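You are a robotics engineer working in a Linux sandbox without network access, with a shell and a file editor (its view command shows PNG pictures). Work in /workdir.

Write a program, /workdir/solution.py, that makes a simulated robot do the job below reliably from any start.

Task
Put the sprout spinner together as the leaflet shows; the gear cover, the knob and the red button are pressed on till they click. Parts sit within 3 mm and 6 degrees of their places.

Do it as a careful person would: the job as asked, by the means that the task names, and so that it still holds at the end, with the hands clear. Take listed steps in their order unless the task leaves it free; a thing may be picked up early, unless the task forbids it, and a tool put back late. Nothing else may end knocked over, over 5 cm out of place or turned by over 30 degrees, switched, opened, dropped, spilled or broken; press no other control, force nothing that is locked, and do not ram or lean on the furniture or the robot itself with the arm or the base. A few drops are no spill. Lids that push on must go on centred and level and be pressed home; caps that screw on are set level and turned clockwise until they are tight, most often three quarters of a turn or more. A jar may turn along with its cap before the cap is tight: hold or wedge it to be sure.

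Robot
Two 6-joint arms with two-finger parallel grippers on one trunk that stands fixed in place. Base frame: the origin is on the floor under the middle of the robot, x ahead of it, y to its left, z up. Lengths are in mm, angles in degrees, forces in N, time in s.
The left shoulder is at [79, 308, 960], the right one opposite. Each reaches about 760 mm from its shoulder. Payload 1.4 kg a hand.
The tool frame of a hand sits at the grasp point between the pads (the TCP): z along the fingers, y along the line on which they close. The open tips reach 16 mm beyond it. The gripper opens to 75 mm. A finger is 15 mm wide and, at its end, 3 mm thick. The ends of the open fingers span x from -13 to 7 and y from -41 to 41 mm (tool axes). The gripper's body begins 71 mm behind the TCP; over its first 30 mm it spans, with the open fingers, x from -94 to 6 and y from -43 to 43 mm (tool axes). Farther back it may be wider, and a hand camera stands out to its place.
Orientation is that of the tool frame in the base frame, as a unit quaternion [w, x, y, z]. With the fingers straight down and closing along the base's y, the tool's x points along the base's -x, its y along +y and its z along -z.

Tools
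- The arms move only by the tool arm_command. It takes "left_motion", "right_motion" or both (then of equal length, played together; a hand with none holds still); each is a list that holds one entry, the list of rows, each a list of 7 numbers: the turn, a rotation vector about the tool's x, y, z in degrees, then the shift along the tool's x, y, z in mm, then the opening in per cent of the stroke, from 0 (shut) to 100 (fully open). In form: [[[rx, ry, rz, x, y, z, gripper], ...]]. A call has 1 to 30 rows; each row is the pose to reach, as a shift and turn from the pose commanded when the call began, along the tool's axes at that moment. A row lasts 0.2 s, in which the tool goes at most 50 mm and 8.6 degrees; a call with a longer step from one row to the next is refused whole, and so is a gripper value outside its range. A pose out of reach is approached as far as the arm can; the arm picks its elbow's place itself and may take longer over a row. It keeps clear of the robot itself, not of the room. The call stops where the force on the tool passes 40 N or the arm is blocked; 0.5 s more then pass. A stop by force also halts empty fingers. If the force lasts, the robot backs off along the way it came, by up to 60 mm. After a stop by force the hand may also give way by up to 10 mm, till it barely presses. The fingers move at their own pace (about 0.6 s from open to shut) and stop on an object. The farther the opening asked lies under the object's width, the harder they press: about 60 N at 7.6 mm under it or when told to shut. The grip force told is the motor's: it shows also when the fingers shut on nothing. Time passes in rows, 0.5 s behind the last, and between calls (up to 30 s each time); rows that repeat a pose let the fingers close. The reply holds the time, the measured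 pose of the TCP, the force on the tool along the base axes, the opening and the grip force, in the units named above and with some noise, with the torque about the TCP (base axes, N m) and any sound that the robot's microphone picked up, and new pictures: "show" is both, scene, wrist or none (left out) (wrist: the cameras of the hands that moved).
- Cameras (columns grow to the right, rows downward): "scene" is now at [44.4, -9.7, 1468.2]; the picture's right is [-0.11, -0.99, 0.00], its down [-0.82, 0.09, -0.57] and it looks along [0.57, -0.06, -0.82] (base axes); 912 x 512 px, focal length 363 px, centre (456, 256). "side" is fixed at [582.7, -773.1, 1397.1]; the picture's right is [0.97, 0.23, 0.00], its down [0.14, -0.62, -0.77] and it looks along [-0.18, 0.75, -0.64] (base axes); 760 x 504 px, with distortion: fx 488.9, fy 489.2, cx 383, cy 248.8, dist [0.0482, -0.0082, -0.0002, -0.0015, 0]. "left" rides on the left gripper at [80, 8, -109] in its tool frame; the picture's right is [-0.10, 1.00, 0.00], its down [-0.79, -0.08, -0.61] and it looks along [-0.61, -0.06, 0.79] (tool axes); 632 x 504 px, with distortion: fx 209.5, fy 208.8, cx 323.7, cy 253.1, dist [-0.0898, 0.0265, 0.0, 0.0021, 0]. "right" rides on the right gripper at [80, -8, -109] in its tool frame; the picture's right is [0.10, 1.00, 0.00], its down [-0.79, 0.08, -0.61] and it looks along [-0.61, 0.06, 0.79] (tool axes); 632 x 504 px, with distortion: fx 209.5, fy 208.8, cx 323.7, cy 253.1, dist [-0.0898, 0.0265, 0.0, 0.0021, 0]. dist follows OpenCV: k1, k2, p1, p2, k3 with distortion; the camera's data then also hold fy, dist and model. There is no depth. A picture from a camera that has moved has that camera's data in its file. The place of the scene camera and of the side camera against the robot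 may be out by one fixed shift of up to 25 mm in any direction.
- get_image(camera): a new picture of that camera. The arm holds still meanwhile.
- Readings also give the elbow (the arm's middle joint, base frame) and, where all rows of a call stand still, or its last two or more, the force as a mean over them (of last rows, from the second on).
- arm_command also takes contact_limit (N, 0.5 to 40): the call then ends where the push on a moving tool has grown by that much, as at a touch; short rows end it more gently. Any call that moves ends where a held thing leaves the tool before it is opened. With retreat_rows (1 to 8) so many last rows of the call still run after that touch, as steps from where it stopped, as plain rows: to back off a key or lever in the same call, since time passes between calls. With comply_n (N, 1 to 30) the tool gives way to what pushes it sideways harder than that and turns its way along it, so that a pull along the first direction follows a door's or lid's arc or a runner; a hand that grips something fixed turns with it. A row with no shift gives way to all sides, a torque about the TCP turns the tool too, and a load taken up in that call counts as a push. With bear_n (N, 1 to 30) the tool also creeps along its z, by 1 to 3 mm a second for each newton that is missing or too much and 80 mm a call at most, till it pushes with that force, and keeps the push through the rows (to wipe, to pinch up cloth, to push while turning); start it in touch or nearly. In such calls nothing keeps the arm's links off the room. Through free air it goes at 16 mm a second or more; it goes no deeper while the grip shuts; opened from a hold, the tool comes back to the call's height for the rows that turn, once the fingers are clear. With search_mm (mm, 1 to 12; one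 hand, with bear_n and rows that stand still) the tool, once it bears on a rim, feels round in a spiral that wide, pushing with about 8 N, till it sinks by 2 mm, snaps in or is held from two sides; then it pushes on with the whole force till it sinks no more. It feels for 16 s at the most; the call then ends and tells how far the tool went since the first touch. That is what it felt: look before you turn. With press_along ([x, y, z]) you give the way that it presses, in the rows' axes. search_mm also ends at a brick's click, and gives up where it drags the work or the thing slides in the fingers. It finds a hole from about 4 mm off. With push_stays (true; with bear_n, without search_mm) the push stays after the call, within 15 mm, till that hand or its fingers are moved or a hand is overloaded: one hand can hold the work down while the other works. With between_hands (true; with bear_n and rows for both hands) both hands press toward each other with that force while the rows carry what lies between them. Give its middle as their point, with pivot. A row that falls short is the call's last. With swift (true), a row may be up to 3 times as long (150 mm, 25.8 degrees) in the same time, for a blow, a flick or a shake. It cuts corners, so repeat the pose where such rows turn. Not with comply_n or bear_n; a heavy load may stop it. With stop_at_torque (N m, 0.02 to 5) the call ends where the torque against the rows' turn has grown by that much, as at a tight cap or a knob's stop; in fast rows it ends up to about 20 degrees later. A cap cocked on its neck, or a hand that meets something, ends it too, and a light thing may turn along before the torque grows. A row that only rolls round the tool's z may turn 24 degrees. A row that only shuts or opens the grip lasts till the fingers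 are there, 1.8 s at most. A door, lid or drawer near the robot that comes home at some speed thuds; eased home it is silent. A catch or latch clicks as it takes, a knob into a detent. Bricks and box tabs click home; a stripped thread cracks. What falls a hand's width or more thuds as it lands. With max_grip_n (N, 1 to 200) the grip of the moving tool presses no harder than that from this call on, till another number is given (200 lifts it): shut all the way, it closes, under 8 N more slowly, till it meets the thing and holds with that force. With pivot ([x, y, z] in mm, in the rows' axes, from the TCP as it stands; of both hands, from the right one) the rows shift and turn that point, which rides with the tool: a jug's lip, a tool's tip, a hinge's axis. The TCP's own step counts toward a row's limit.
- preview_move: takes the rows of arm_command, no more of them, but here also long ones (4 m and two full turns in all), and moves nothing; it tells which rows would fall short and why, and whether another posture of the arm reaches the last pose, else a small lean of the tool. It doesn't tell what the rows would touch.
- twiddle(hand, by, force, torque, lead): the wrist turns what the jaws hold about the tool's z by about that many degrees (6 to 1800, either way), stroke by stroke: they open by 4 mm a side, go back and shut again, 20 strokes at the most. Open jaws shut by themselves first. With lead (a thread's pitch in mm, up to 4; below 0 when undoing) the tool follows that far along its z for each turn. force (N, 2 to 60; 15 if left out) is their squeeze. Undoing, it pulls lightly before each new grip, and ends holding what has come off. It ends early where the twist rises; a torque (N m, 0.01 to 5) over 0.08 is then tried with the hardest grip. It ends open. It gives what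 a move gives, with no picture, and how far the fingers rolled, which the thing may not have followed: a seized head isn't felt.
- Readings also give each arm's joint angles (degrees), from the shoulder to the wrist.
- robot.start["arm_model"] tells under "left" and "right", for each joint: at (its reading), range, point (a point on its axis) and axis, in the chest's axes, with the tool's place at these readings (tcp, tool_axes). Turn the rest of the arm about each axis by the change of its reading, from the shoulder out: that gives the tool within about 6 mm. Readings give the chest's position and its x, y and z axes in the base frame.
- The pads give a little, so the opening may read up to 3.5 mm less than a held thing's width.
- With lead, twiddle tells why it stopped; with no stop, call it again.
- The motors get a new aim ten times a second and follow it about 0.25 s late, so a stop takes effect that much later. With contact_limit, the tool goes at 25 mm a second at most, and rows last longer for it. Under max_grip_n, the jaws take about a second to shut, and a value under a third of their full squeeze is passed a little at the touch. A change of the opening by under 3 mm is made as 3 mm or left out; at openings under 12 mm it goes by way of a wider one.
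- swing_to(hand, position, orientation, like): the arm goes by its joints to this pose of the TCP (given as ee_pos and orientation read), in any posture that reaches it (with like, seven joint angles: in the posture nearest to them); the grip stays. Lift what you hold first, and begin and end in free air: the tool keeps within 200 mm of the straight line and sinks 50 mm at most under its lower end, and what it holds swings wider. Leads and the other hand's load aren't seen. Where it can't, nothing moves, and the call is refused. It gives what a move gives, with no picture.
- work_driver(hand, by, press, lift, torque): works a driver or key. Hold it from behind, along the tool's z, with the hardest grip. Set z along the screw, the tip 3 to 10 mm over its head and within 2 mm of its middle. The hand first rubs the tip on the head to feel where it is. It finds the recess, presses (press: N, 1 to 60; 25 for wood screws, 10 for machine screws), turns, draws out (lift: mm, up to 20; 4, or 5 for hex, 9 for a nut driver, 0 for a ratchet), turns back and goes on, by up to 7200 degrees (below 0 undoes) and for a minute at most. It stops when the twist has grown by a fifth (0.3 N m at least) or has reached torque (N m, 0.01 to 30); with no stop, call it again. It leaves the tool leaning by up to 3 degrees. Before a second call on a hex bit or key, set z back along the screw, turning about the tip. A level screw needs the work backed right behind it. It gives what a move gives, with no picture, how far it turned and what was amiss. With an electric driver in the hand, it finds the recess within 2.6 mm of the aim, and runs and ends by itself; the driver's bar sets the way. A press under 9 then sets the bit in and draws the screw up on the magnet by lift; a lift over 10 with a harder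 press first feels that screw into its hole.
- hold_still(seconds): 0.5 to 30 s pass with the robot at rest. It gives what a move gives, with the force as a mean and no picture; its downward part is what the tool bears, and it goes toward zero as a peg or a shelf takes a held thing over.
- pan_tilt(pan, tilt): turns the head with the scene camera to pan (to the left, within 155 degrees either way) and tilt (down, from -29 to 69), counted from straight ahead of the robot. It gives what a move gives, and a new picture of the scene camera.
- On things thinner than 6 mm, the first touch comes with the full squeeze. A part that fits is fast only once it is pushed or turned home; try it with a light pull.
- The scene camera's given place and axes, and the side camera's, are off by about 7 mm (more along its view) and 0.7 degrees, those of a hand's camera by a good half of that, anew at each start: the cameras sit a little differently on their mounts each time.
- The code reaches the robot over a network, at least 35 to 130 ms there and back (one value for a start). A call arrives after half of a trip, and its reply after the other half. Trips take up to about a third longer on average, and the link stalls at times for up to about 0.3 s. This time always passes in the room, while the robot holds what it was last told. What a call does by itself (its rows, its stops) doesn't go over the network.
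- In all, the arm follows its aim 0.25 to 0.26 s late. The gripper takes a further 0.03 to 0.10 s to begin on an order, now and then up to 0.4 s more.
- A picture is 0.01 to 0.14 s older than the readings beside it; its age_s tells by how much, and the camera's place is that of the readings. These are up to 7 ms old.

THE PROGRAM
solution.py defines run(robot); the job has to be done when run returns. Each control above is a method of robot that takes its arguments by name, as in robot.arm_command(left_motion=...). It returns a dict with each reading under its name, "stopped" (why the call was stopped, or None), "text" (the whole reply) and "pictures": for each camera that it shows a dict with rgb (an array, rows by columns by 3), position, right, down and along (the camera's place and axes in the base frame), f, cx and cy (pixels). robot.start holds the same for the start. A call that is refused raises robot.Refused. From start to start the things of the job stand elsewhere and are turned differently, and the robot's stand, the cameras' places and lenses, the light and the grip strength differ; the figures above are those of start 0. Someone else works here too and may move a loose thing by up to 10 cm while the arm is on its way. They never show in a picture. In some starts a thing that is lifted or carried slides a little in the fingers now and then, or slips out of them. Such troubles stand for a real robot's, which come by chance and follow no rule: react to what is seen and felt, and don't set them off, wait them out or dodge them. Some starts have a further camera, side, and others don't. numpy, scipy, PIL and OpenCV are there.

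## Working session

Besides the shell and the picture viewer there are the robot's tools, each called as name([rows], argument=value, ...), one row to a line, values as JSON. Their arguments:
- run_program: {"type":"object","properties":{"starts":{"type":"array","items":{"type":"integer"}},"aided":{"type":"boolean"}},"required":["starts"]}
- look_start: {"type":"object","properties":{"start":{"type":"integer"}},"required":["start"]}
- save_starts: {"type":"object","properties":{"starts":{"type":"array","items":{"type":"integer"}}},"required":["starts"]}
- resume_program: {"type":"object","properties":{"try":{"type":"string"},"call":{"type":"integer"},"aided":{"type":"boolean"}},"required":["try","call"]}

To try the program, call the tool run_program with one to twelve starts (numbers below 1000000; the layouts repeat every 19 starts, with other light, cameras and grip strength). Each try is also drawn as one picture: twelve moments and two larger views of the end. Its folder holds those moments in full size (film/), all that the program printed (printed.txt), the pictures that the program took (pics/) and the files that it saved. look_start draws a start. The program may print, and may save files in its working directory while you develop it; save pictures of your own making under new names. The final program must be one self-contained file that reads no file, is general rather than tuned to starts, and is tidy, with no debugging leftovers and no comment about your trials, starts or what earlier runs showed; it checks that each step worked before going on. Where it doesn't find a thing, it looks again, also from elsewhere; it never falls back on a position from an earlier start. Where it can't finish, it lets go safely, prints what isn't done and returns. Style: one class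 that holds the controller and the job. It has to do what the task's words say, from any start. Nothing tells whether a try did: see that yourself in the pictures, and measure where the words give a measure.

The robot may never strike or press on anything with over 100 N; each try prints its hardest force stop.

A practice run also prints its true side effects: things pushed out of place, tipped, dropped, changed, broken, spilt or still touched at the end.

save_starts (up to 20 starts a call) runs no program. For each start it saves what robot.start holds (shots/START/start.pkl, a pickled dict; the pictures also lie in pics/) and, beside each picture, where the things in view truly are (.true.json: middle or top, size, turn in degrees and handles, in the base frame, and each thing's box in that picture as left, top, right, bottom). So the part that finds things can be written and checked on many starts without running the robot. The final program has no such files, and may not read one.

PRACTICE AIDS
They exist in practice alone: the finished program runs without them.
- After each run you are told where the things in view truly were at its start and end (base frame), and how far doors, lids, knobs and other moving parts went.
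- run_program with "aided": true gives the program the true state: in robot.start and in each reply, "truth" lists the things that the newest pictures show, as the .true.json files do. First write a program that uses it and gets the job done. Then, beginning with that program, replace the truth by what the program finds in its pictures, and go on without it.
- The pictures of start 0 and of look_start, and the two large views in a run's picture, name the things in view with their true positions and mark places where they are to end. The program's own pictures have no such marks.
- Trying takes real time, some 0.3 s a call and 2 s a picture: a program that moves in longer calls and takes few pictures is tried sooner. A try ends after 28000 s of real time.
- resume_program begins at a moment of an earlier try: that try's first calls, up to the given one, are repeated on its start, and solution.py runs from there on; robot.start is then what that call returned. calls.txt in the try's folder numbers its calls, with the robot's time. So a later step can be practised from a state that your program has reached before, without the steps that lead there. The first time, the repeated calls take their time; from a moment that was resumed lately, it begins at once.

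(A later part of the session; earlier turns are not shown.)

```bash
cd /workdir && cat src/e_belief.py src/f_motion.py
```

```text
# ---------------------------------------------------------------- the job

SIDES = {"left": 1, "right": -1}
STIFFNESS = np.array([80.0, 80, 80, 10, 10, 10]) * 1000
PLAY = np.array([0.15, 0.1, 0.1, 0.12, 0.12, 0.12]) * DEG
PLAY_SPAN = np.array([2.5, 15, 15, 15, 8, 8]) * DEG
VIEWS = ("last view", "older view", "oldest view")


def cheapest(plans):
    return min(filter(None, plans), key=lambda plan: plan.cost, default=None)


class Mishap(Exception):
    """A step did not work out; the job goes on with a fresh look."""


class Assembler:
    """Keeps track of arms, cameras and parts in one Kalman filter, and builds the spinner with it."""

    def __init__(self, robot):
        self.robot, self.reply, self.parts = robot, robot.start, make_parts()
        self.clicked, self.stack_lost = set(), False
        self.board = make_shape([box(-BOARD[0], BOARD[0], -BOARD[1], BOARD[1], -BOARD[2], 0)], WOOD, 2.0)
        self.ring, self.ring_field = make_shape([RING], WOOD, 0.5), make_field([RING], 1.5)
        self.glass = make_shape([lathe([(0, 0), (64, 0), (75, 76), (0, 76)])], WHITE, 2.0)
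        self.fingers = {sign: finger_shape(sign) for sign in (-1, 1)}
        self.palm = make_shape([box(-95, 10, -45, 45, -200, -60)], BLACK, 2.5)
        self.nodes, self.known, self.placed, self.white, self.views, self.arms = {}, set(), [], {}, [], {}
        self.P = np.zeros((6 * 23, 6 * 23))
        for side in SIDES:
            arm = self.arms[side] = make_arm(robot.start["arm_model"][side], robot.start["chest position"])
            arm.q = arm.aim = solve_arm(arm, self.told_pose(side))
            arm.lag, arm.held, arm.opening, arm.unsure = np.zeros(6), None, 75.0, False
            arm.width = robot.start[side + "_gripper_width"]
            self.add(side + " base", None, np.eye(4), np.zeros((6, 6)))
            lever = carry(-arm.links[0][:3, 3])
            self.loosen(side + " base", lever @ np.diag([9, 4, 3, 0.3 * DEG, 0.7 * DEG, 0.3 * DEG]) ** 2 @ lever.T)
            self.add(side + " offsets", None, np.zeros(6), np.diag([0.8, 0.8, 0.8, 3, 3, 3]) ** 2 * DEG ** 2)
            self.add(side + " play", None, np.zeros(6), np.diag(PLAY ** 2))
            mount = inv(self.told_pose(side)) @ make_view(robot.start["pictures"][side]).told
            self.add(side + " camera", side, mount, twice(mount) @ doubt(2.5, 7, 0.45, 0.45) @ twice(mount).T)
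        self.add("scene camera", None, make_view(robot.start["pictures"]["scene"]).told, doubt(16, 16, 0.8, 0.8))

    # ------------------------------------------------------------ the filter: a tree of frames with their errors

    def add(self, name, parent, value, covariance):
        """Starts a frame (or six joint angles) anew, with an error of its own."""
        slot = self.nodes[name].slot if name in self.nodes else slice(6 * len(self.nodes), 6 * len(self.nodes) + 6)
        self.nodes[name] = Record(slot=slot, parent=parent, value=value)
        self.P[slot] = self.P[:, slot] = 0
        self.P[slot, slot] = covariance

    def loosen(self, name, covariance):
        slot = self.nodes[name].slot
        self.P[slot, slot] += covariance

    def locate(self, name):
        """A frame's pose in the room, and how it depends on all errors."""
        if name is None:
            return np.eye(4), np.zeros((6, len(self.P)))
        if name in self.arms:
            q = self.arms[name].q + self.joint_errors(name)
            parent, local, own = name + " base", tool_poses(self.arms[name], q), joint_axes(self.arms[name], q)[1]
            slots = [self.nodes[name + " offsets"].slot, self.nodes[name + " play"].slot]
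        else:
            node = self.nodes[name]
            parent, local, own, slots = node.parent, node.value, np.eye(6), [node.slot]
        above, J = self.locate(parent)
        J = carry(above[:3, :3] @ local[:3, 3]) @ J
        for slot in slots:
            J[:, slot] += twice(above) @ own
        return above @ local, J

    def relative(self, name, frame):
        (A, Ja), (B, Jb) = self.locate(name), self.locate(frame)
        return inv(B) @ A, twice(B).T @ (Ja - carry(A[:3, 3] - B[:3, 3]) @ Jb)

    def at(self, name, frame=None):
        return self.relative(name, frame)[0]

    def attach(self, name, parent, like=None):
        """Makes a frame ride on another one from now on, where it (or the frame like) is."""
        T, J = self.relative(like or name, parent)
        if name not in self.nodes:
            self.add(name, parent, T, 0)
        change = np.eye(len(self.P))
        change[self.nodes[name].slot] = J
        self.P = change @ self.P @ change.T
        self.nodes[name] = Record(slot=self.nodes[name].slot, parent=parent, value=T)

    def absorb(self, name, frame, T, told, pull=0.0):
        """Takes in that one frame lies at T in another, given the information matrix and what still pulls at T."""
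        start, step = dict(self.nodes), np.zeros(len(self.P))
        for _ in range(3):
            now, J = self.relative(name, frame)
            gain = self.P @ J.T @ np.linalg.inv(np.eye(6) + told @ J @ self.P @ J.T)
            step = gain @ (told @ (gap(T, now) + J @ step) + pull)
            for key, node in start.items():
                value = node.value + step[node.slot] if node.value.ndim == 1 else nudge(node.value, step[node.slot])
                self.nodes[key] = Record(slot=node.slot, parent=node.parent, value=value)
        P = self.P - gain @ told @ J @ self.P
        self.P = (P + P.T) / 2

    def assume(self, name, frame, T, covariance):
        self.absorb(name, frame, T, np.linalg.inv(covariance))

    def forget(self, side, moved):
        """The farther the joints move, the less is known of how their play lies."""
        kept, play = np.exp(-moved / PLAY_SPAN), self.nodes[side + " play"]
        self.P[play.slot] *= kept[:, None]
        self.P[:, play.slot] *= kept
        self.loosen(side + " play", np.diag((1 - kept ** 2) * PLAY ** 2))
        self.loosen(side + " offsets", np.diag(1 - np.exp(-moved / DEG / 10)) * (0.04 * DEG) ** 2)
        play.value = play.value * kept

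    def joint_errors(self, side):
        return self.nodes[side + " offsets"].value + self.nodes[side + " play"].value

    def joints(self, side, T):
        """The readings at which the tool truly is at T."""
        arm, errors = self.arms[side], self.joint_errors(side)
        return solve_arm(arm, inv(self.nodes[side + " base"].value) @ T, arm.low[2] + errors[2] - 1.5 * DEG) - errors

    def tools(self, side, q):
        return self.nodes[side + " base"].value @ tool_poses(self.arms[side], q + self.joint_errors(side))

    # ------------------------------------------------------------ moving

    def told_pose(self, side):
        w, x, y, z = self.reply[side + "_orientation"]
        return pose(Rotation.from_quat([x, y, z, w]).as_matrix(), self.reply[side + "_ee_pos"])

    def listen(self, reply):
        """A click comes from the part in the hand, if that is one that clicks."""
        if any(sound in str(reply.get("heard")) for sound in ("snap", "click")):
            self.clicked |= {arm.held for arm in self.arms.values() if arm.held in SEATS and SEATS[arm.held].click}

    def read(self, reply):
        self.reply = reply
        self.listen(reply)
        for side, arm in self.arms.items():
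            q = solve_arm(arm, self.told_pose(side))
            self.forget(side, np.maximum(abs(q - arm.q) - 0.08 * DEG, 0))
            arm.q, arm.width, arm.force = q, reply[side + "_gripper_width"], np.array(reply[side + "_wrist_force"])

    def command(self, control, **arguments):
        try:
            self.read(control(**arguments))
        except self.robot.Refused as refusal:
            raise Mishap(f"a move was refused: {refusal}") from None

    def play(self, side, aims, **options):
        """Sends rows of aims for the joints; a stop is a mishap."""
        arm = self.arms[side]
        path = np.vstack([arm.aim, aims])
        aims = np.vstack([np.linspace(a, b, 2 + int(n))[1:] for a, b, n in zip(path, path[1:], efforts(arm, path, 45))])
        for first in range(0, len(aims), 30):
            some = aims[first:first + 30]
            rows = [[*rotvec(T) / DEG, *T[:3, 3], arm.opening / 0.75]
                    for T in inv(tool_poses(arm, arm.aim)) @ tool_poses(arm, some)]
            last = options if first + 30 >= len(aims) else {}
            self.command(self.robot.arm_command, **{side + "_motion": [np.round(rows, 4).tolist()]}, **last)
            arm.aim = some[-1]
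            if self.reply["stopped"] or "out of reach" in self.reply["text"]:
                arm.aim, arm.unsure = arm.q, True
                raise Mishap(f"the {side} arm was stopped: {self.reply['stopped'] or 'out of reach'}")

    def line(self, side, start, goal):
        """Joint readings along the straight way between two tool poses."""
        way = gap(goal, start)
        return self.joints(side, np.array([nudge(start, way * share) for share in np.linspace(0, 1, 12)]))

    def within_limits(self, side, q):
        arm = self.arms[side]
        return np.clip(q, arm.low - 1.5 * DEG, arm.high + 1.5 * DEG)

    def glide(self, side, way, pace, **options):
        """Shifts the aim straight along a short way, so that joints that need not move stay as they are."""
        arm, start = self.arms[side], self.tools(side, self.arms[side].aim - self.arms[side].lag)
        path = self.within_limits(side, self.line(side, start, nudge(start, np.r_[way, 0, 0, 0])) + arm.lag)
        rows = paced(arm, path, pace)
        self.play(side, np.vstack([rows, rows[-1]]), **options)

    def grip(self, side, opening, **options):
        arm = self.arms[side]
        arm.opening = opening
        self.play(side, np.array([arm.aim] * 4), **options)

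    def route(self, side, goal):
        """Legs of joint readings that lead up, over whatever stands in the way, and down to the goal."""
        arm, best = self.arms[side], None
        start = self.tools(side, arm.aim - arm.lag)
        for height in min(start[2, 3], goal[2, 3]) + np.arange(0, 300, 15):
            up, down = (self.within_limits(side, self.line(side, T, raised(T, max(height - T[2, 3], 0)))) for T in (start, goal))
            over = np.linspace(up[-1], down[-1], 30)
            bent = [leg[1:][slack(arm, leg[1:]) < -1.4] for leg in (up, down)]
            room = self.room(side, self.tools(side, np.vstack([over, *bent])), max(arm.width, arm.opening)).min()
            if best is None or room > best[0] + 1:
                best = room, [leg for leg in (up, over, down[::-1]) if abs(leg[-1] - leg[0]).max() > 1e-4]
            if room > 13:
                break
        if best[0] < 3:
            raise Mishap(f"no free way for the {side} hand")
        return best[1]

    def check_free(self, side):
        """A push on a hand that should be in free air is a mishap."""
        arm = self.arms[side]
        if arm.force[2] > 4 or norm(arm.force) > 14:
            arm.unsure = True
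            raise Mishap(f"the {side} hand has met something")

    def travel(self, side, goal, **options):
        arm = self.arms[side]
        self.regain(side)
        rows = [arm.aim[None]]
        for leg in self.route(side, goal):
            upright = norm(np.diff(tool_poses(arm, leg[[0, -1]])[:, :2, 3], axis=0)) < 3
            rows.append(paced(arm, self.within_limits(side, leg + arm.lag), 15 if upright else 25 if arm.held else 35))
        self.play(side, np.vstack([*rows, rows[-1][-1], rows[-1][-1]]), **options)
        self.check_free(side)
        if norm(self.tools(side, arm.aim - arm.lag)[:3, 3] - self.at(side)[:3, 3]) > 10:
            arm.lag = arm.aim - arm.q
        arm.unsure = abs(arm.aim - arm.q).max() > 3.5 * DEG
        self.regain(side)

    def park(self, side, **options):
        goal = aimed((400, 370 * SIDES[side], 1120), 10 * SIDES[side], 62)
        if options or norm(gap(goal, self.at(side))[:3]) > 40:
            self.travel(side, goal, **options)

    def miss(self, side, goal, point):
        """How far a point that rides with the tool is beside its goal, with a share for the tool's turn."""
        now = self.at(side)
        return max(norm((apply(goal, point) - apply(now, point))[:2]), norm(gap(goal, now)[3:]) / DEG / 2.5)

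    def settle(self, side, goal, point, tolerance):
        """Brings the tool exactly to the goal: the sticky joints always come from the same side, and their lag is learnt."""
        arm, target = self.arms[side], self.joints(side, goal)
        away = self.joints(side, raised(goal, 8)) - target
        away += np.array([0.6, 0, np.copysign(0.6, away[2]), 0, 1.0, 1.5]) * DEG
        shares = np.array([0.5, 1, 1, 0.7, 0.4, 0.2, 0.08, 0, 0])[:, None]
        for attempt in range(6):
            aim = target + arm.lag
            aims = aim + shares * away
            aims[0] = (arm.aim + aims[1]) / 2
            self.play(side, self.within_limits(side, aims))
            self.forget(side, abs(away))
            self.check_free(side)
            arm.lag = np.clip(arm.lag + (target - arm.q) * (0.6 if attempt else 0.9), -4 * DEG, 4 * DEG)
            if self.miss(side, goal, point) < tolerance * (1 + attempt / 5):
                break
        arm.lag = arm.aim - arm.q

    def overdrive(self, side):
        """How far the aim lies below the tool, beyond its usual lag."""
        arm = self.arms[side]
        return self.at(side)[2, 3] - self.tools(side, arm.aim - arm.lag)[2, 3]

    def descend(self, side, depth, pace, step=20):
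        """Goes straight down by depth, or till something holds the tool up; gives what is left of the way."""
        level = self.at(side)[2, 3] - depth
        for _ in range(6 + int(depth / step)):
            self.glide(side, -min(depth + 0.8, step) * UP, pace if depth > 4 else 1.5)
            depth = self.at(side)[2, 3] - level
            if depth < 0.3 or self.overdrive(side) > 6:
                break
        return depth

    def lift(self, side, height, pace, **options):
        """Eases off any push and goes straight up by about this height."""
        level = self.at(side)[2, 3] + height
        for _ in range(4):
            self.glide(side, max(level - self.at(side)[2, 3] + self.overdrive(side) + 3, 5) * UP, pace, **options)
            if self.at(side)[2, 3] > level - 4:
                break

    def sink(self, side):
        """Lowers the tool as long as it follows, and leaves it lightly pressed."""
        for _ in range(9):
            if self.overdrive(side) > 7:
                break
            self.glide(side, -np.clip(9 - self.overdrive(side), 3, 5) * UP, 1.5)

    def swivel(self, side, axis, spins):
        """Turns the tool through these degrees about the upright through a point, as far as there is room."""
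        arm = self.arms[side]
        turned = shift(*axis) @ turns(2, spins * DEG) @ shift(*-axis)
        q = self.joints(side, turned @ self.tools(side, arm.aim - arm.lag))
        room = self.room(side, turned @ self.at(side), arm.width, load=False)
        bad = spins[(slack(arm, q) < 0) | (room < min(room[0] - 0.5, 1))]
        q = q[(spins < bad[bad > 0].min(initial=99)) & (spins > bad[bad < 0].max(initial=-99))]
        self.play(side, np.vstack([q, q[-1]]) + arm.lag)

    def push(self, side, forces):
        """Adds these forces, one a row, to what the hand bears on, by bending its springy joints just so far."""
        arm = self.arms[side]
        extra = np.asarray(forces) @ joint_axes(arm, arm.q)[1][:3] / STIFFNESS
        depth = norm(tool_poses(arm, arm.aim + extra)[:, :3, 3] - tool_poses(arm, arm.q)[:3, 3]).max()
        self.play(side, self.within_limits(side, arm.aim + np.vstack([extra * min(118 / depth, 1), np.zeros((2, 6))])))

    def press(self, side, force):
        """Presses straight down on what the hand already touches, and eases off again."""
        self.push(side, np.outer(np.r_[np.linspace(0.1, 1, 10), 1, 1, 1, np.linspace(0.8, 0.2, 4)], -force * UP))

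    def stir(self, side, toward, force):
        """Shoves a part that rests on a rim toward its seat, and then round in circles."""
        t = heading(toward) * DEG + np.r_[np.zeros(6), np.linspace(0, 4 * np.pi, 20)]
        size = force * np.r_[np.linspace(0.3, 1, 5), 1, np.linspace(0.6, 1, 20)]
        self.push(side, np.c_[size * np.cos(t), size * np.sin(t), 0 * t])

    def regain(self, side):
        """Gives the arm a known aim again where it has lost it, in free air."""
        arm, T = self.arms[side], self.told_pose(side)
        if arm.unsure:
            x, y, z, w = Rotation.from_matrix(T[:3, :3]).as_quat()
            aim = arm.q
            self.command(self.robot.swing_to, hand=side, position=T[:3, 3].tolist(), orientation=[w, x, y, z],
                         like=self.reply[side + "_joint angles"])
            arm.aim, arm.unsure, arm.lag = aim, False, np.zeros(6)
```

```bash
cd /workdir && cat src/g_seeing.py
```

```text
    # ------------------------------------------------------------ seeing

    def shoot(self, camera):
        """A view from the last reply's picture, or a new one; its camera's pose stays in the filter for a while."""
        if camera not in (self.reply.get("pictures") or {}):
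            reply = self.robot.get_image(camera=camera)
            self.listen(reply)
            self.reply = {**self.reply, "pictures": reply["pictures"]}
        view = make_view(self.reply["pictures"].pop(camera))
        view.tints = tint_masks(view.image, self.white.setdefault(camera, white_level(view.image)))
        view.frame = self.views.pop(0).frame if len(self.views) == len(VIEWS) else VIEWS[len(self.views)]
        view.side, view.hand = camera, []
        self.attach(view.frame, None, like=camera + " camera")
        if camera in self.arms:
            tool, width = self.at(camera, camera + " camera"), self.arms[camera].width
            view.hand = [(self.fingers[s], tool @ shift(y=s * width / 2)) for s in (-1, 1)] + [(self.palm, tool)]
        self.views.append(view)
        return view

    def around(self, view, name):
        """What else may stand before or behind a thing in a view."""
        others = [(self.parts[other].shape, self.at(other, view.frame)) for other in sorted(self.known - {name})]
        board = self.at("board", view.frame)
        return view.hand + others + [(self.ring, board)] + [(self.board, board @ shift(z=-1.5))] * (name != "board")

    def match(self, view, name, extra=0.0, guess=None):
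        """Fits a thing's edges to a view from where it is believed or guessed to be; None where too little of it shows."""
        shape = self.board if name == "board" else self.parts[name].shape
        prior, J = self.relative(name, view.frame)
        others, up = self.around(view, name), self.at(view.frame)[2, :3]
        distance, radius = norm(apply(prior, (shape.low + shape.high) / 2)), norm(shape.high - shape.low) / 3
        pixel, sight = distance / view.focal[0], twice(turn_onto(UP, prior[:3, 3]))
        tilt = 0.1 + 0.3 * pixel / radius / DEG
        floor = sight @ doubt(0.08 + 0.15 * pixel, 0.2 + 0.3 * pixel * distance / radius, tilt, tilt) @ sight.T
        spread = J @ self.P @ J.T + floor
        T, near = (prior, spread + extra) if guess is None else (guess, extra)
        middle = T
        for search in (True, False):
            edges = expected_edges(view, shape, T, others, up)
            if edges.trust.sum() < 12 or edges.shown < 0.2 and name not in self.placed:
                return None
            fit = fit_edges(view, edges, T, middle, near, search)
            T = fit.T
        soften = np.linalg.inv(np.eye(6) + fit.told @ floor)
        fit.told, fit.pull = soften @ fit.told, soften @ fit.pull
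        fit.surprise = gap(T, prior) @ np.linalg.solve(spread, gap(T, prior))
        fit.cover = self.coverage(view, name, T, others)
        fit.good = fit.quality > 0.11 and fit.cover > 0.6
        return fit

    def coverage(self, view, name, T, others):
        """The share of a part's unhidden bulk at T that shows the part's colour."""
        if name == "board" or self.parts[name].tint == "white":
            return 1.0
        X = apply(T, self.parts[name].inner)
        X = X[in_picture(view, X)]
        for shape, at in others + [(self.glass, self.at(bowl, view.frame)) for bowl in self.known & {"bowl"}]:
            Y = apply(inv(at), X - 3 * unit(X))
            X = X[np.isinf(first_hit(shape, Y, np.broadcast_to(inv(at)[:3, 3], Y.shape)))]
        tint = self.parts[name].tint
        mask = (view.tints[tint] | view.tints["shade"] & (tint == "grey")).astype(np.float32)
        return sample(mask, project(view, X)[None]).mean() if len(X) > 8 else 1.0

    def track(self, view, name, slip=None):
        """Updates the belief from a view. slip is how far the thing may have moved unnoticed, in the room's axes."""
        fit = self.match(view, name)
        if slip is not None:
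            camera = twice(self.at(view.frame))
            wide = self.match(view, name, camera.T @ slip @ camera)
            if wide and wide.good and wide.surprise > 16 and (not fit or not fit.good or fit.surprise > 25
                                                              or wide.quality > 1.25 * fit.quality):
                parent = twice(self.at(self.nodes[name].parent))
                self.loosen(name, parent.T @ slip @ parent)
                fit, wide.surprise = wide, 0
        if fit and fit.good and fit.surprise < 30:
            self.absorb(name, view.frame, fit.T, fit.told, fit.pull)
            return fit
        return None

    def look(self, side, but=()):
        """A hand's picture, in which the board and the nearest large parts tell where that hand truly is."""
        view = self.shoot(side)
        large = [name for name in self.known if name not in but and name != self.arms[side].held
                 and self.parts[name].radius > 45 and self.nodes[name].parent == "board"]
        for name in ["board"] + sorted(large, key=lambda name: norm(self.at(name, view.frame)[:3, 3]))[:2]:
            self.track(view, name)
        return view

    def calibrate_mount(self, side):
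        """Finds where the camera sits on its hand from the outline of the fingers."""
        view = self.shoot(side)
        prior, J = self.relative(side, side + " camera")
        fit = fit_edges(view, finger_edges(self.arms[side].width), prior, prior, J @ self.P @ J.T)
        soften = np.linalg.inv(np.eye(6) + fit.told @ doubt(0.15, 0.4, 0.15, 0.1))
        if fit.quality > 0.4:
            self.absorb(side, side + " camera", fit.T, soften @ fit.told, soften @ fit.pull)
        return fit

    def find_board(self, view):
        prior, J = self.relative("board", view.frame)
        spread = J @ self.P @ J.T + doubt(2, 2, 0.2, 0.2)
        near = np.linalg.inv(np.linalg.inv(spread) + np.linalg.inv(doubt(6, 10, 1.2, 0.8)))
        fit = self.match(view, "board", near, fit_board(view, prior, spread))
        if fit and fit.quality > 0.25:
            self.absorb("board", view.frame, fit.T, fit.told, fit.pull)
            return True
        return False

    def free_mask(self, view, name):
        """The pixels of a part's colour; those that the fingers or another known thing may account for count less."""
        part = self.parts[name]
        mask, free = view.tints[part.tint], np.ones(view.image.shape[:2], np.float32)
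        bodies = [(other == "bowl", 0.6 * (self.parts[other].tint != part.tint),
                   apply(self.at(other, view.frame), self.parts[other].hull)) for other in self.known - {name}]
        bodies += [(False, 0.6 * (part.tint != "grey"), apply(T, shape.corners)) for shape, T in view.hand[:2]]
        for _, share, X in sorted(bodies, key=lambda body: (body[0], norm(body[2].mean(0))), reverse=True):
            if (X[:, 2] > 15).all():
                outline = cv2.convexHull(project(view, X).astype(np.int32))
                cv2.polylines(cv2.fillConvexPoly(free, outline, share), [outline], True, share, 3)
        return mask * free

    def spot(self, view, name, tried=(), level=0.0):
        """The likeliest place of a part's middle at this level, in the board's frame, leaving out the places tried."""
        part = self.parts[name]
        places, score = patch_scores(view, self.free_mask(view, name), self.at("board", view.frame) @ shift(z=level),
                                     part.tint == "white", *part.spot)
        for place in tried:
            score[norm(places[..., :2] - place[:2]) < part.spot[0] + 20] = -1
        return places.reshape(-1, 3)[score.argmax()] + (level + part.centre[2]) * UP if score.max() > 0.12 else None

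    def viewpoint(self, side, point, size, swing, slant, least=0):
        """A free tool pose from which the camera sees a thing well, about swing degrees off the arm's own heading."""
        radial, options = heading(point - self.arms[side].links[0][:3, 3]), []
        mount, near = self.nodes[side + " camera"].value[:3, 3], max(least, 45 + 1.5 * size)
        for turn, steep, below, far in product(range(-60, 61, 15), (-16, -8, 0, 8, 24), range(10, 43, 8), (0, 15, 30, 50, 80, 130)):
            if below + (size + 5) / (near + far) / DEG < 54:
                sight = aimed(point, radial + swing + turn, min(slant + steep, 70)) @ shift(z=-near - far)
                T = sight @ pose(rot([0, (37.6 - below) * DEG, 0])) @ shift(*-mount)
                options.append(((turn / 20) ** 2 + (steep / 8) ** 2 + ((below - 18) / 20) ** 2 + far / 12, T))
        costs, poses = map(np.array, zip(*options))
        poses = poses[np.argsort(costs)]
        poses = poses[slack(self.arms[side], self.joints(side, poses)) > 3]
        if not len(poses):
            raise Mishap("a place is out of sight")
        for T in poses[self.room(side, poses, 75) > 12]:
            line = point + np.outer(np.arange(size + 10, 150, 3), unit(apply(T, mount) - point))
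            if self.distances(line, near=point).min() > min(size, 8):
                return T
        return poses[self.room(side, poses, 75).argmax()]

    def turn_by(self, views, name, mark):
        """Tells from teeth, squares, ears or holes how a part is turned about its own axis."""
        shape, spins = mark
        sums, blur = np.zeros((len(spins), 2)), 1.6 if self.parts[name].tint == "white" else 0.8
        for view in views:
            T, others, up = self.at(name, view.frame), self.around(view, name), self.at(view.frame)[2, :3]
            for k, spin in enumerate(spins):
                edges = expected_edges(view, shape, T @ pose(rz(spin)), others, up, limit=160)
                if len(edges.P):
                    sums[k] += edge_support(view, edges, T @ pose(rz(spin)), blur)
        scores = sums[:, 0] / (sums[:, 1] + 0.3 * sums[:, 1].mean() + 1)
        self.nodes[name].value = self.nodes[name].value @ pose(rz(spins[scores.argmax()]))
        return scores

    def rest(self, name):
        """A part that stands about upright on the board or the table, and leans on nothing, does so exactly."""
        T, part = self.at(name, "board"), self.parts[name]
        level = 0.0 if apply(T, part.cloud)[:, 2].mean() > part.centre[2] - BOARD[2] / 2 else -BOARD[2]
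        flat = pose(turn_onto(T[:3, 2], UP) @ T[:3, :3], (*T[:2, 3], level))
        if angle(T[:3, 2], UP) < 14 and abs(apply(T, part.cloud) - apply(flat, part.cloud))[:, 2].mean() < 3.5:
            self.assume(name, "board", flat, doubt(1e3, 0.3, 0.2, 1e3))

    def guesses(self, views, name, point):
        """Poses that a part near this point may have: as last seen, upright, or as the outline of its colour suggests."""
        part, normals, offsets = self.parts[name], [], []
        found = [self.at(name, "board")] if name in self.known else []
        if part.tint == "white":
            return found + [shift(*point - part.centre)]
        for view in views:
            camera = self.at(view.frame, "board")
            planes = outline_planes(view, self.free_mask(view, name) > 0, apply(inv(camera), point), part.radius)
            if planes is None:
                return found
            normals.append(planes @ camera[:3, :3].T)
            offsets.append(normals[-1] @ camera[:3, 3])
        fits = fit_outlines(part, np.vstack(normals), np.concatenate(offsets))
        return found + [T for misfit, T in fits if misfit < 1.25 * fits[0][0] + 0.15 or T[2, 2] > 0.98]

    def identify(self, views, name, point):
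        """Settles a part's pose from views of a point in the board's frame; False where it isn't there."""
        belief, part, trials = (self.P.copy(), dict(self.nodes)), self.parts[name], []

        def refit(T, covariance):
            self.P, self.nodes = belief[0].copy(), dict(belief[1])
            self.add(name, "board", T, covariance)
            fits = [self.track(view, name) for view in views]
            return sum(fit.quality * min(fit.cover / 0.85, 1) for fit in fits if fit) / len(views)

        for T in self.guesses(views, name, point):
            if part.tint == "white":
                refit(T, doubt(5, 1, 0.5, 1))
                self.turn_by(views, name, part.key)
                T = self.nodes[name].value
            quality = refit(T, doubt(4, 1, 1, 3) if part.tint == "white" else doubt(2.5, 2.5, 5, 5))
            T, afloat = self.nodes[name].value, self.distances(apply(self.at(name), part.cloud), (name,)).min()
            trials.append((quality * (1.25 if T[2, 2] > 0.98 else 1) / (1 + (afloat / 8) ** 2), T))
        merit, T = max(trials, key=lambda trial: trial[0], default=(0, None))
        if merit < 0.1:
            self.P, self.nodes = belief
            return False
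        if part.key and part.tint != "white":
            self.add(name, "board", T, 0)
            self.turn_by(views, name, part.key)
            T = self.nodes[name].value
        refit(T, doubt(1.5, 1.5, 3, 2))
        self.rest(name)
        self.known.add(name)
        return merit
```

```bash
cd /workdir && cat src/h_planning.py
```

```text
    # ------------------------------------------------------------ planning

    def distances(self, X, without=(), near=None):
        """How far points in the room are from the table, the leaflet behind it and all known things."""
        Y = apply(inv(self.at("board")), X)
        beyond = np.maximum(abs(Y[..., :2]) - BOARD[:2], 0)
        room = np.where(beyond.any(-1), np.hypot(norm(beyond), np.maximum(Y[..., 2], 0)), Y[..., 2])
        room = np.minimum.reduce([room, Y[..., 2] + BOARD[2], 240 + np.maximum(Y[..., 2], 0) / 4 - Y[..., 0], 590 - abs(Y[..., 1])])
        bodies = [(self.parts[name].field, self.at(name)) for name in self.known if name not in without]
        for field, T in bodies + [(self.ring_field, self.at("board"))]:
            middle = apply(T, (field.low + field.high) / 2)
            if near is None or norm((middle - near)[:2]) > 20:
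                close = (abs(X - middle) < abs(T[:3, :3]) @ (field.high - field.low) / 2).all(-1)
                room[close] = np.minimum(room[close], value_at(field, apply(inv(T), X[close])))
        return room

    def clearance(self, cloud, poses, without):
        """For each tool pose, the least room beyond what the points of a cloud need."""
        least = [np.zeros(0)]
        for first in range(0, len(poses), 100):
            T = poses[first:first + 100]
            X = cloud[:, :3] @ T[:, :3, :3].transpose(0, 2, 1) + T[:, None, :3, 3]
            least.append((self.distances(X, without) - cloud[:, 3]).min(1))
        return np.concatenate(least)

    def room(self, side, poses, opening, load=True):
        """The clearance of the hand, and of what it holds, at each tool pose."""
        cloud, held = hand_cloud(opening), self.arms[side].held
        if held and load:
            points = apply(self.at(held, side), self.parts[held].cloud)
            cloud = np.vstack([cloud, np.c_[points, np.zeros(len(points))]])
        return self.clearance(cloud, poses, (held,))

    def holds(self, name):
        """The grips on a part in which the hand stays clear of the part itself, and nothing stops the fingers early."""
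        part = self.parts[name]

        def clear(hold):
            wide, narrow = clouds[hold["opening"]], clouds[max(hold["width"], 12) + 4]
            return ((value_at(part.field, apply(hold["tool"], wide[:, :3])) - wide[:, 3]).min() > 0.9
                    and value_at(part.field, apply(hold["tool"], narrow[:, :3])).min() > 0)

        if not hasattr(part, "sifted"):
            clouds = {width: hand_cloud(width) for width in {*part.holds["opening"], *np.maximum(part.holds["width"], 12) + 4}}
            part.sifted, part.holds = True, part.holds[[clear(hold) for hold in part.holds]]
        return part.holds

    def reach_cost(self, side, poses):
        """The cost of tool poses by the arm's ease and the tool's slant; inf where it can't go straight down to them."""
        left = np.minimum(*(slack(self.arms[side], self.joints(side, raised(poses, h)), 8) for h in (0, 40)))
        slant = np.arccos(np.clip(-poses[..., 2, 2], -1, 1)) / DEG
        return np.where(left > 1, (np.maximum(14 - left, 0) / 7) ** 2 + ((slant - 15) / 20) ** 2, np.inf)

    def room_cost(self, poses, opening, name):
        """The cost of tool poses by how narrow or blind they are; inf where the hand would touch something on its way down."""
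        cloud = hand_cloud(opening)
        low, high = (self.clearance(cloud, raised(poses, h), (name,)) for h in (0, 14))
        for h in range(26, 90, 12):
            some = (low > 0.4) & (high > 3) & (poses[:, 2, 3] + h < self.at("board")[2, 3] + 115)
            high[some] = np.minimum(high[some], self.clearance(cloud, raised(poses[some], h), (name,)))
        cost = (np.maximum(2 - low, 0) / 1.5) ** 2 + (np.maximum(9 - high, 0) / 4) ** 2
        return np.where((low > 0.4) & (high > 3), cost + 3 * (self.clearance(SIGHT, poses, (name,)) < 0), np.inf)

    def takes(self, side, name):
        """The grips that a hand can make on a part as it lies, with their costs."""
        holds, T = self.holds(name).copy(), self.at(name)
        holds["cost"] += self.reach_cost(side, T @ holds["tool"])
        for opening in set(holds["opening"]):
            some = np.isfinite(holds["cost"]) & (holds["opening"] == opening)
            holds["cost"][some] += self.room_cost(T @ holds["tool"][some], opening, name)
        return holds[np.isfinite(holds["cost"])]

    def best_pair(self, side, name, holds, goals, costs):
        """The cheapest of these grips with one of these poses of the part to end in, or None."""
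        goals = np.broadcast_to(goals, (len(holds), np.shape(costs)[-1], 4, 4))
        total, best = holds["cost"][:, None] + costs, None
        i, j = np.nonzero(np.isfinite(total))
        ends = goals[i, j] @ holds["tool"][i]
        total = total[i, j] + self.reach_cost(side, ends)
        order = np.argsort(total)[:min(np.isfinite(total).sum(), 3000)]
        for first in range(0, len(order), 60):
            some = order[first:first + 60]
            if best and total[some[0]] > best.cost:
                break
            for width in set(holds["width"][i[some]]):
                alike = some[holds["width"][i[some]] == width]
                cost = total[alike] + self.room_cost(ends[alike], width + 8, name)
                k = alike[cost.argmin()]
                if cost.min() < (best.cost if best else np.inf):
                    best = Record(cost=cost.min(), side=side, hold=holds[i[k]], goal=goals[i[k], j[k]])
        return best

    def plan(self, name, goals, firm=True):
        """The cheapest way to take a part as it lies and set it at one of the goals, (pose in the room, cost)."""
        poses, costs = map(np.array, zip(*goals))
        takes = {side: self.takes(side, name) for side in SIDES}
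        return cheapest(self.best_pair(side, name, holds[holds["firm"] >= firm], poses, costs) for side, holds in takes.items())

    def seats(self, name):
        """The poses in the room at which a part sits right, each with a cost for differing from the leaflet."""
        place = SEATS[name]
        T = self.at(place.on) @ place.T
        if name == "plate":
            spins = [(spin, 4.0 * (spin % 90 > 0)) for spin in range(0, 360, 15)]
        elif name == "lid":
            spins = [(spin, 3 * (1 - np.cos((heading(T[:, 0]) + spin + 20) * DEG))) for spin in (0, 180)]
        elif name == "small gear":
            T[:2, 3] = self.at("plate")[:2, 3]
            spins = [(heading(self.at("plate", "lid")[:, 0]) + spin, 0.0) for spin in range(0, 360, 90)]
        elif name == "large gear":
            meshing = LARGE_PITCH * (np.arange(22) - heading(self.at("small gear", "lid")[:, 0]) / SMALL_PITCH)
            spins = [(spin, (wrap(spin, 90) / 4) ** 2) for spin in meshing]
        elif name == "crank":
            off = 180 - heading(self.at("large gear", "lid")[:, 0])
            spins = [(spin, (abs(wrap(off - spin)) - abs(wrap(off, 90))) / 3) for spin in range(0, 360, 90)]
        else:
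            spins = [(spin, 0.0) for spin in range(0, 360, 360 if self.parts[name].symmetry else 15)]
        return [(T @ pose(rz(spin)), cost) for spin, cost in spins]

    def cover_cost(self, bowls):
        """How hard it is to set the gear cover, which has the fewest grips, on bowls at these poses."""
        tools = SEATS["lid"].T @ SEATS["gear cover"].T @ self.holds("gear cover")["tool"]
        sides = [self.side_for(self.at("gear cover")[:3, 3])] if "gear cover" in self.known else SIDES
        costs = [[self.reach_cost(side, bowls[..., None, :, :] @ pose(rz(spin)) @ tools).min(-1) for side in sides] for spin in (0, 180)]
        return np.minimum(np.min(costs, 1).max(0), 30)

    def boxed_in(self, name, bowl):
        """Whether a part would be hard to take once the spinner stands at this pose of its bowl."""
        node = self.nodes["bowl"]
        was, node.value = node.value, inv(self.at("board")) @ raised(bowl, 25)
        easiest = min(self.takes(side, name)["cost"].min(initial=np.inf) for side in SIDES)
        node.value = was
        return easiest > 4

    def free_spots(self, name, border, without=()):
        """Places on the board, in the room's frame, and the margin that a part has at each however it is turned."""
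        x, y = np.meshgrid(np.arange(border - BOARD[0], BOARD[0] - border, 12), np.arange(border - BOARD[1], BOARD[1] - border, 12))
        spots, part = apply(self.at("board"), np.c_[x.ravel(), y.ravel(), 0 * x.ravel()]), self.parts[name]
        radius = 68 if name == "bowl" else norm(part.cloud[:, :2] - part.centre[:2]).max()
        room = norm(spots - apply(self.at("board"), RING.at)) - 14
        for other in self.known - {name, *without}:
            cloud = apply(self.at(other), self.parts[other].cloud[::3])
            room = np.minimum(room, norm(spots[:, None, :2] - cloud[:, :2]).min(1))
        return spots, room - radius

    def spare_spots(self, name, avoid=None):
        """Some places where a part can be left for a while, with costs for being far, narrow or close to the bowl's place."""
        part, chosen = self.parts[name], []
        spots, margin = self.free_spots(name, 60 if part.radius > 60 else 40)
        cost = norm((spots - self.at(name)[:3, 3])[:, :2]) / 250 + np.interp(margin, (-100, 4, 8, 18, 50), (900, 30, 3, 1, 0))
        cost += np.maximum(self.arm_distances(spots).min(0) - 440, 0) / 60
        for place in [self.at("bowl")[:3, 3]] * ("bowl" in self.known - {name}) + [avoid] * (avoid is not None):
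            cost += np.interp(norm((spots - place)[:, :2]) - part.radius, (0, 85, 110, 160), (900, 30, 1.5, 0))
        for k in np.argsort(cost):
            if not chosen or cost[k] < 25 and norm(spots[chosen] - spots[k]).min() > 40 + 4 * cost[k]:
                chosen.append(k)
        return spots[chosen[:30]], cost[chosen[:30]]

    def arm_distances(self, spots):
        return np.array([norm(spots[..., :2] - arm.links[0][:2, 3]) for arm in self.arms.values()])

    def onward_costs(self, side, name, starts, goals):
        """The cost of a hand taking a part from each of these poses to one of the goals."""
        holds, least = self.holds(name)[self.holds(name)["firm"]], np.full(len(starts), np.inf)
        poses, costs = map(np.array, zip(*goals[:None if self.parts[name].symmetry else 1]))
        ends = poses @ holds["tool"][:, None]
        total = holds["cost"][:, None] + costs + self.reach_cost(side, ends)
        i, j = np.unravel_index(np.argsort(total, axis=None)[:min(np.isfinite(total).sum(), 400)], total.shape)
        total = total[i, j] + self.room_cost(ends[i, j], holds["width"].max() + 8, name)
        tools = starts[:, None] @ holds["tool"][i]
        total = total + self.reach_cost(side, tools)
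        for k in np.argsort(total, 1)[:, :6].T:
            some = np.nonzero(total[np.arange(len(k)), k] < least)[0]
            cost = total[some, k[some]] + self.room_cost(tools[some, k[some]], holds["opening"].max(), name)
            least[some] = np.minimum(least[some], cost)
        return least

    def plan_detour(self, name, goals, avoid=None):
        """A place and turn on the board for a part, from which one of the goals can be reached."""
        part, (spots, costs) = self.parts[name], self.spare_spots(name, avoid)
        spins = range(0, 360 if part.symmetry else 15, 15)
        mids = np.array([pose(rz(spin), spot) @ shift(*-part.centre[:2]) for spot in spots for spin in spins])
        costs = np.repeat(costs, len(spins))
        if goals:
            costs += np.minimum(*(self.onward_costs(side, name, mids, goals) for side in SIDES))
        if not part.symmetry:
            mids, costs = (mids[:, None] @ turns(2, np.arange(0, 360, 30) * DEG)).reshape(-1, 4, 4), np.repeat(costs, 12)
        good = np.argsort(costs)[:300]
        return (self.plan(name, list(zip(mids[good], costs[good])), firm=False)
                or cheapest(self.plan_lying(side, name, self.takes(side, name), avoid) for side in SIDES))

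    def plan_lying(self, side, name, holds, avoid=None):
        """The cheapest way to leave a part on the board from one of these grips, as nearly upright as the hand can turn it."""
        part, (spots, cost) = self.parts[name], self.spare_spots(name, avoid)
        spot, best = spots[(abs(norm(spots[:, :2] - self.arms[side].links[0][:2, 3]) - 400) / 90 + cost).argmin()], None
        radial = heading(spot - self.arms[side].links[0][:3, 3])
        tools = np.array([aimed(spot, radial + yaw, pitch, roll) for yaw in range(-90, 91, 45)
                          for pitch in range(-60, 61, 5) for roll in range(-45, 46, 15)])
        for some in np.array_split(holds[np.argsort(holds["cost"])[:400]], 4):
            goals = tools @ np.linalg.inv(some["tool"])[:, None]
            tilt = np.arccos(np.clip(goals[..., 2, 2], -1, 1)) / DEG
            for T in (goals[i, j] for i, j in np.argwhere(tilt < 8)):
                T[:3, :3] = turn_onto(T[:3, 2], UP) @ T[:3, :3]
            goals[..., :3, 3] = spot - goals[..., :3, :3] @ part.centre
            goals[..., 2, 3] = spot[2] - np.min([goals[..., 2, :3] @ corner for corner in part.hull], 0)
            useful = tilt < max(angle(self.at(name)[:3, 2], UP) - 25, 8) + 180 * bool(self.arms[side].held)
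            costs = np.where(useful, (tilt > 8) * (6 + tilt), np.inf)
            best = cheapest([best, self.best_pair(side, name, some, goals, costs)])
        return best
```

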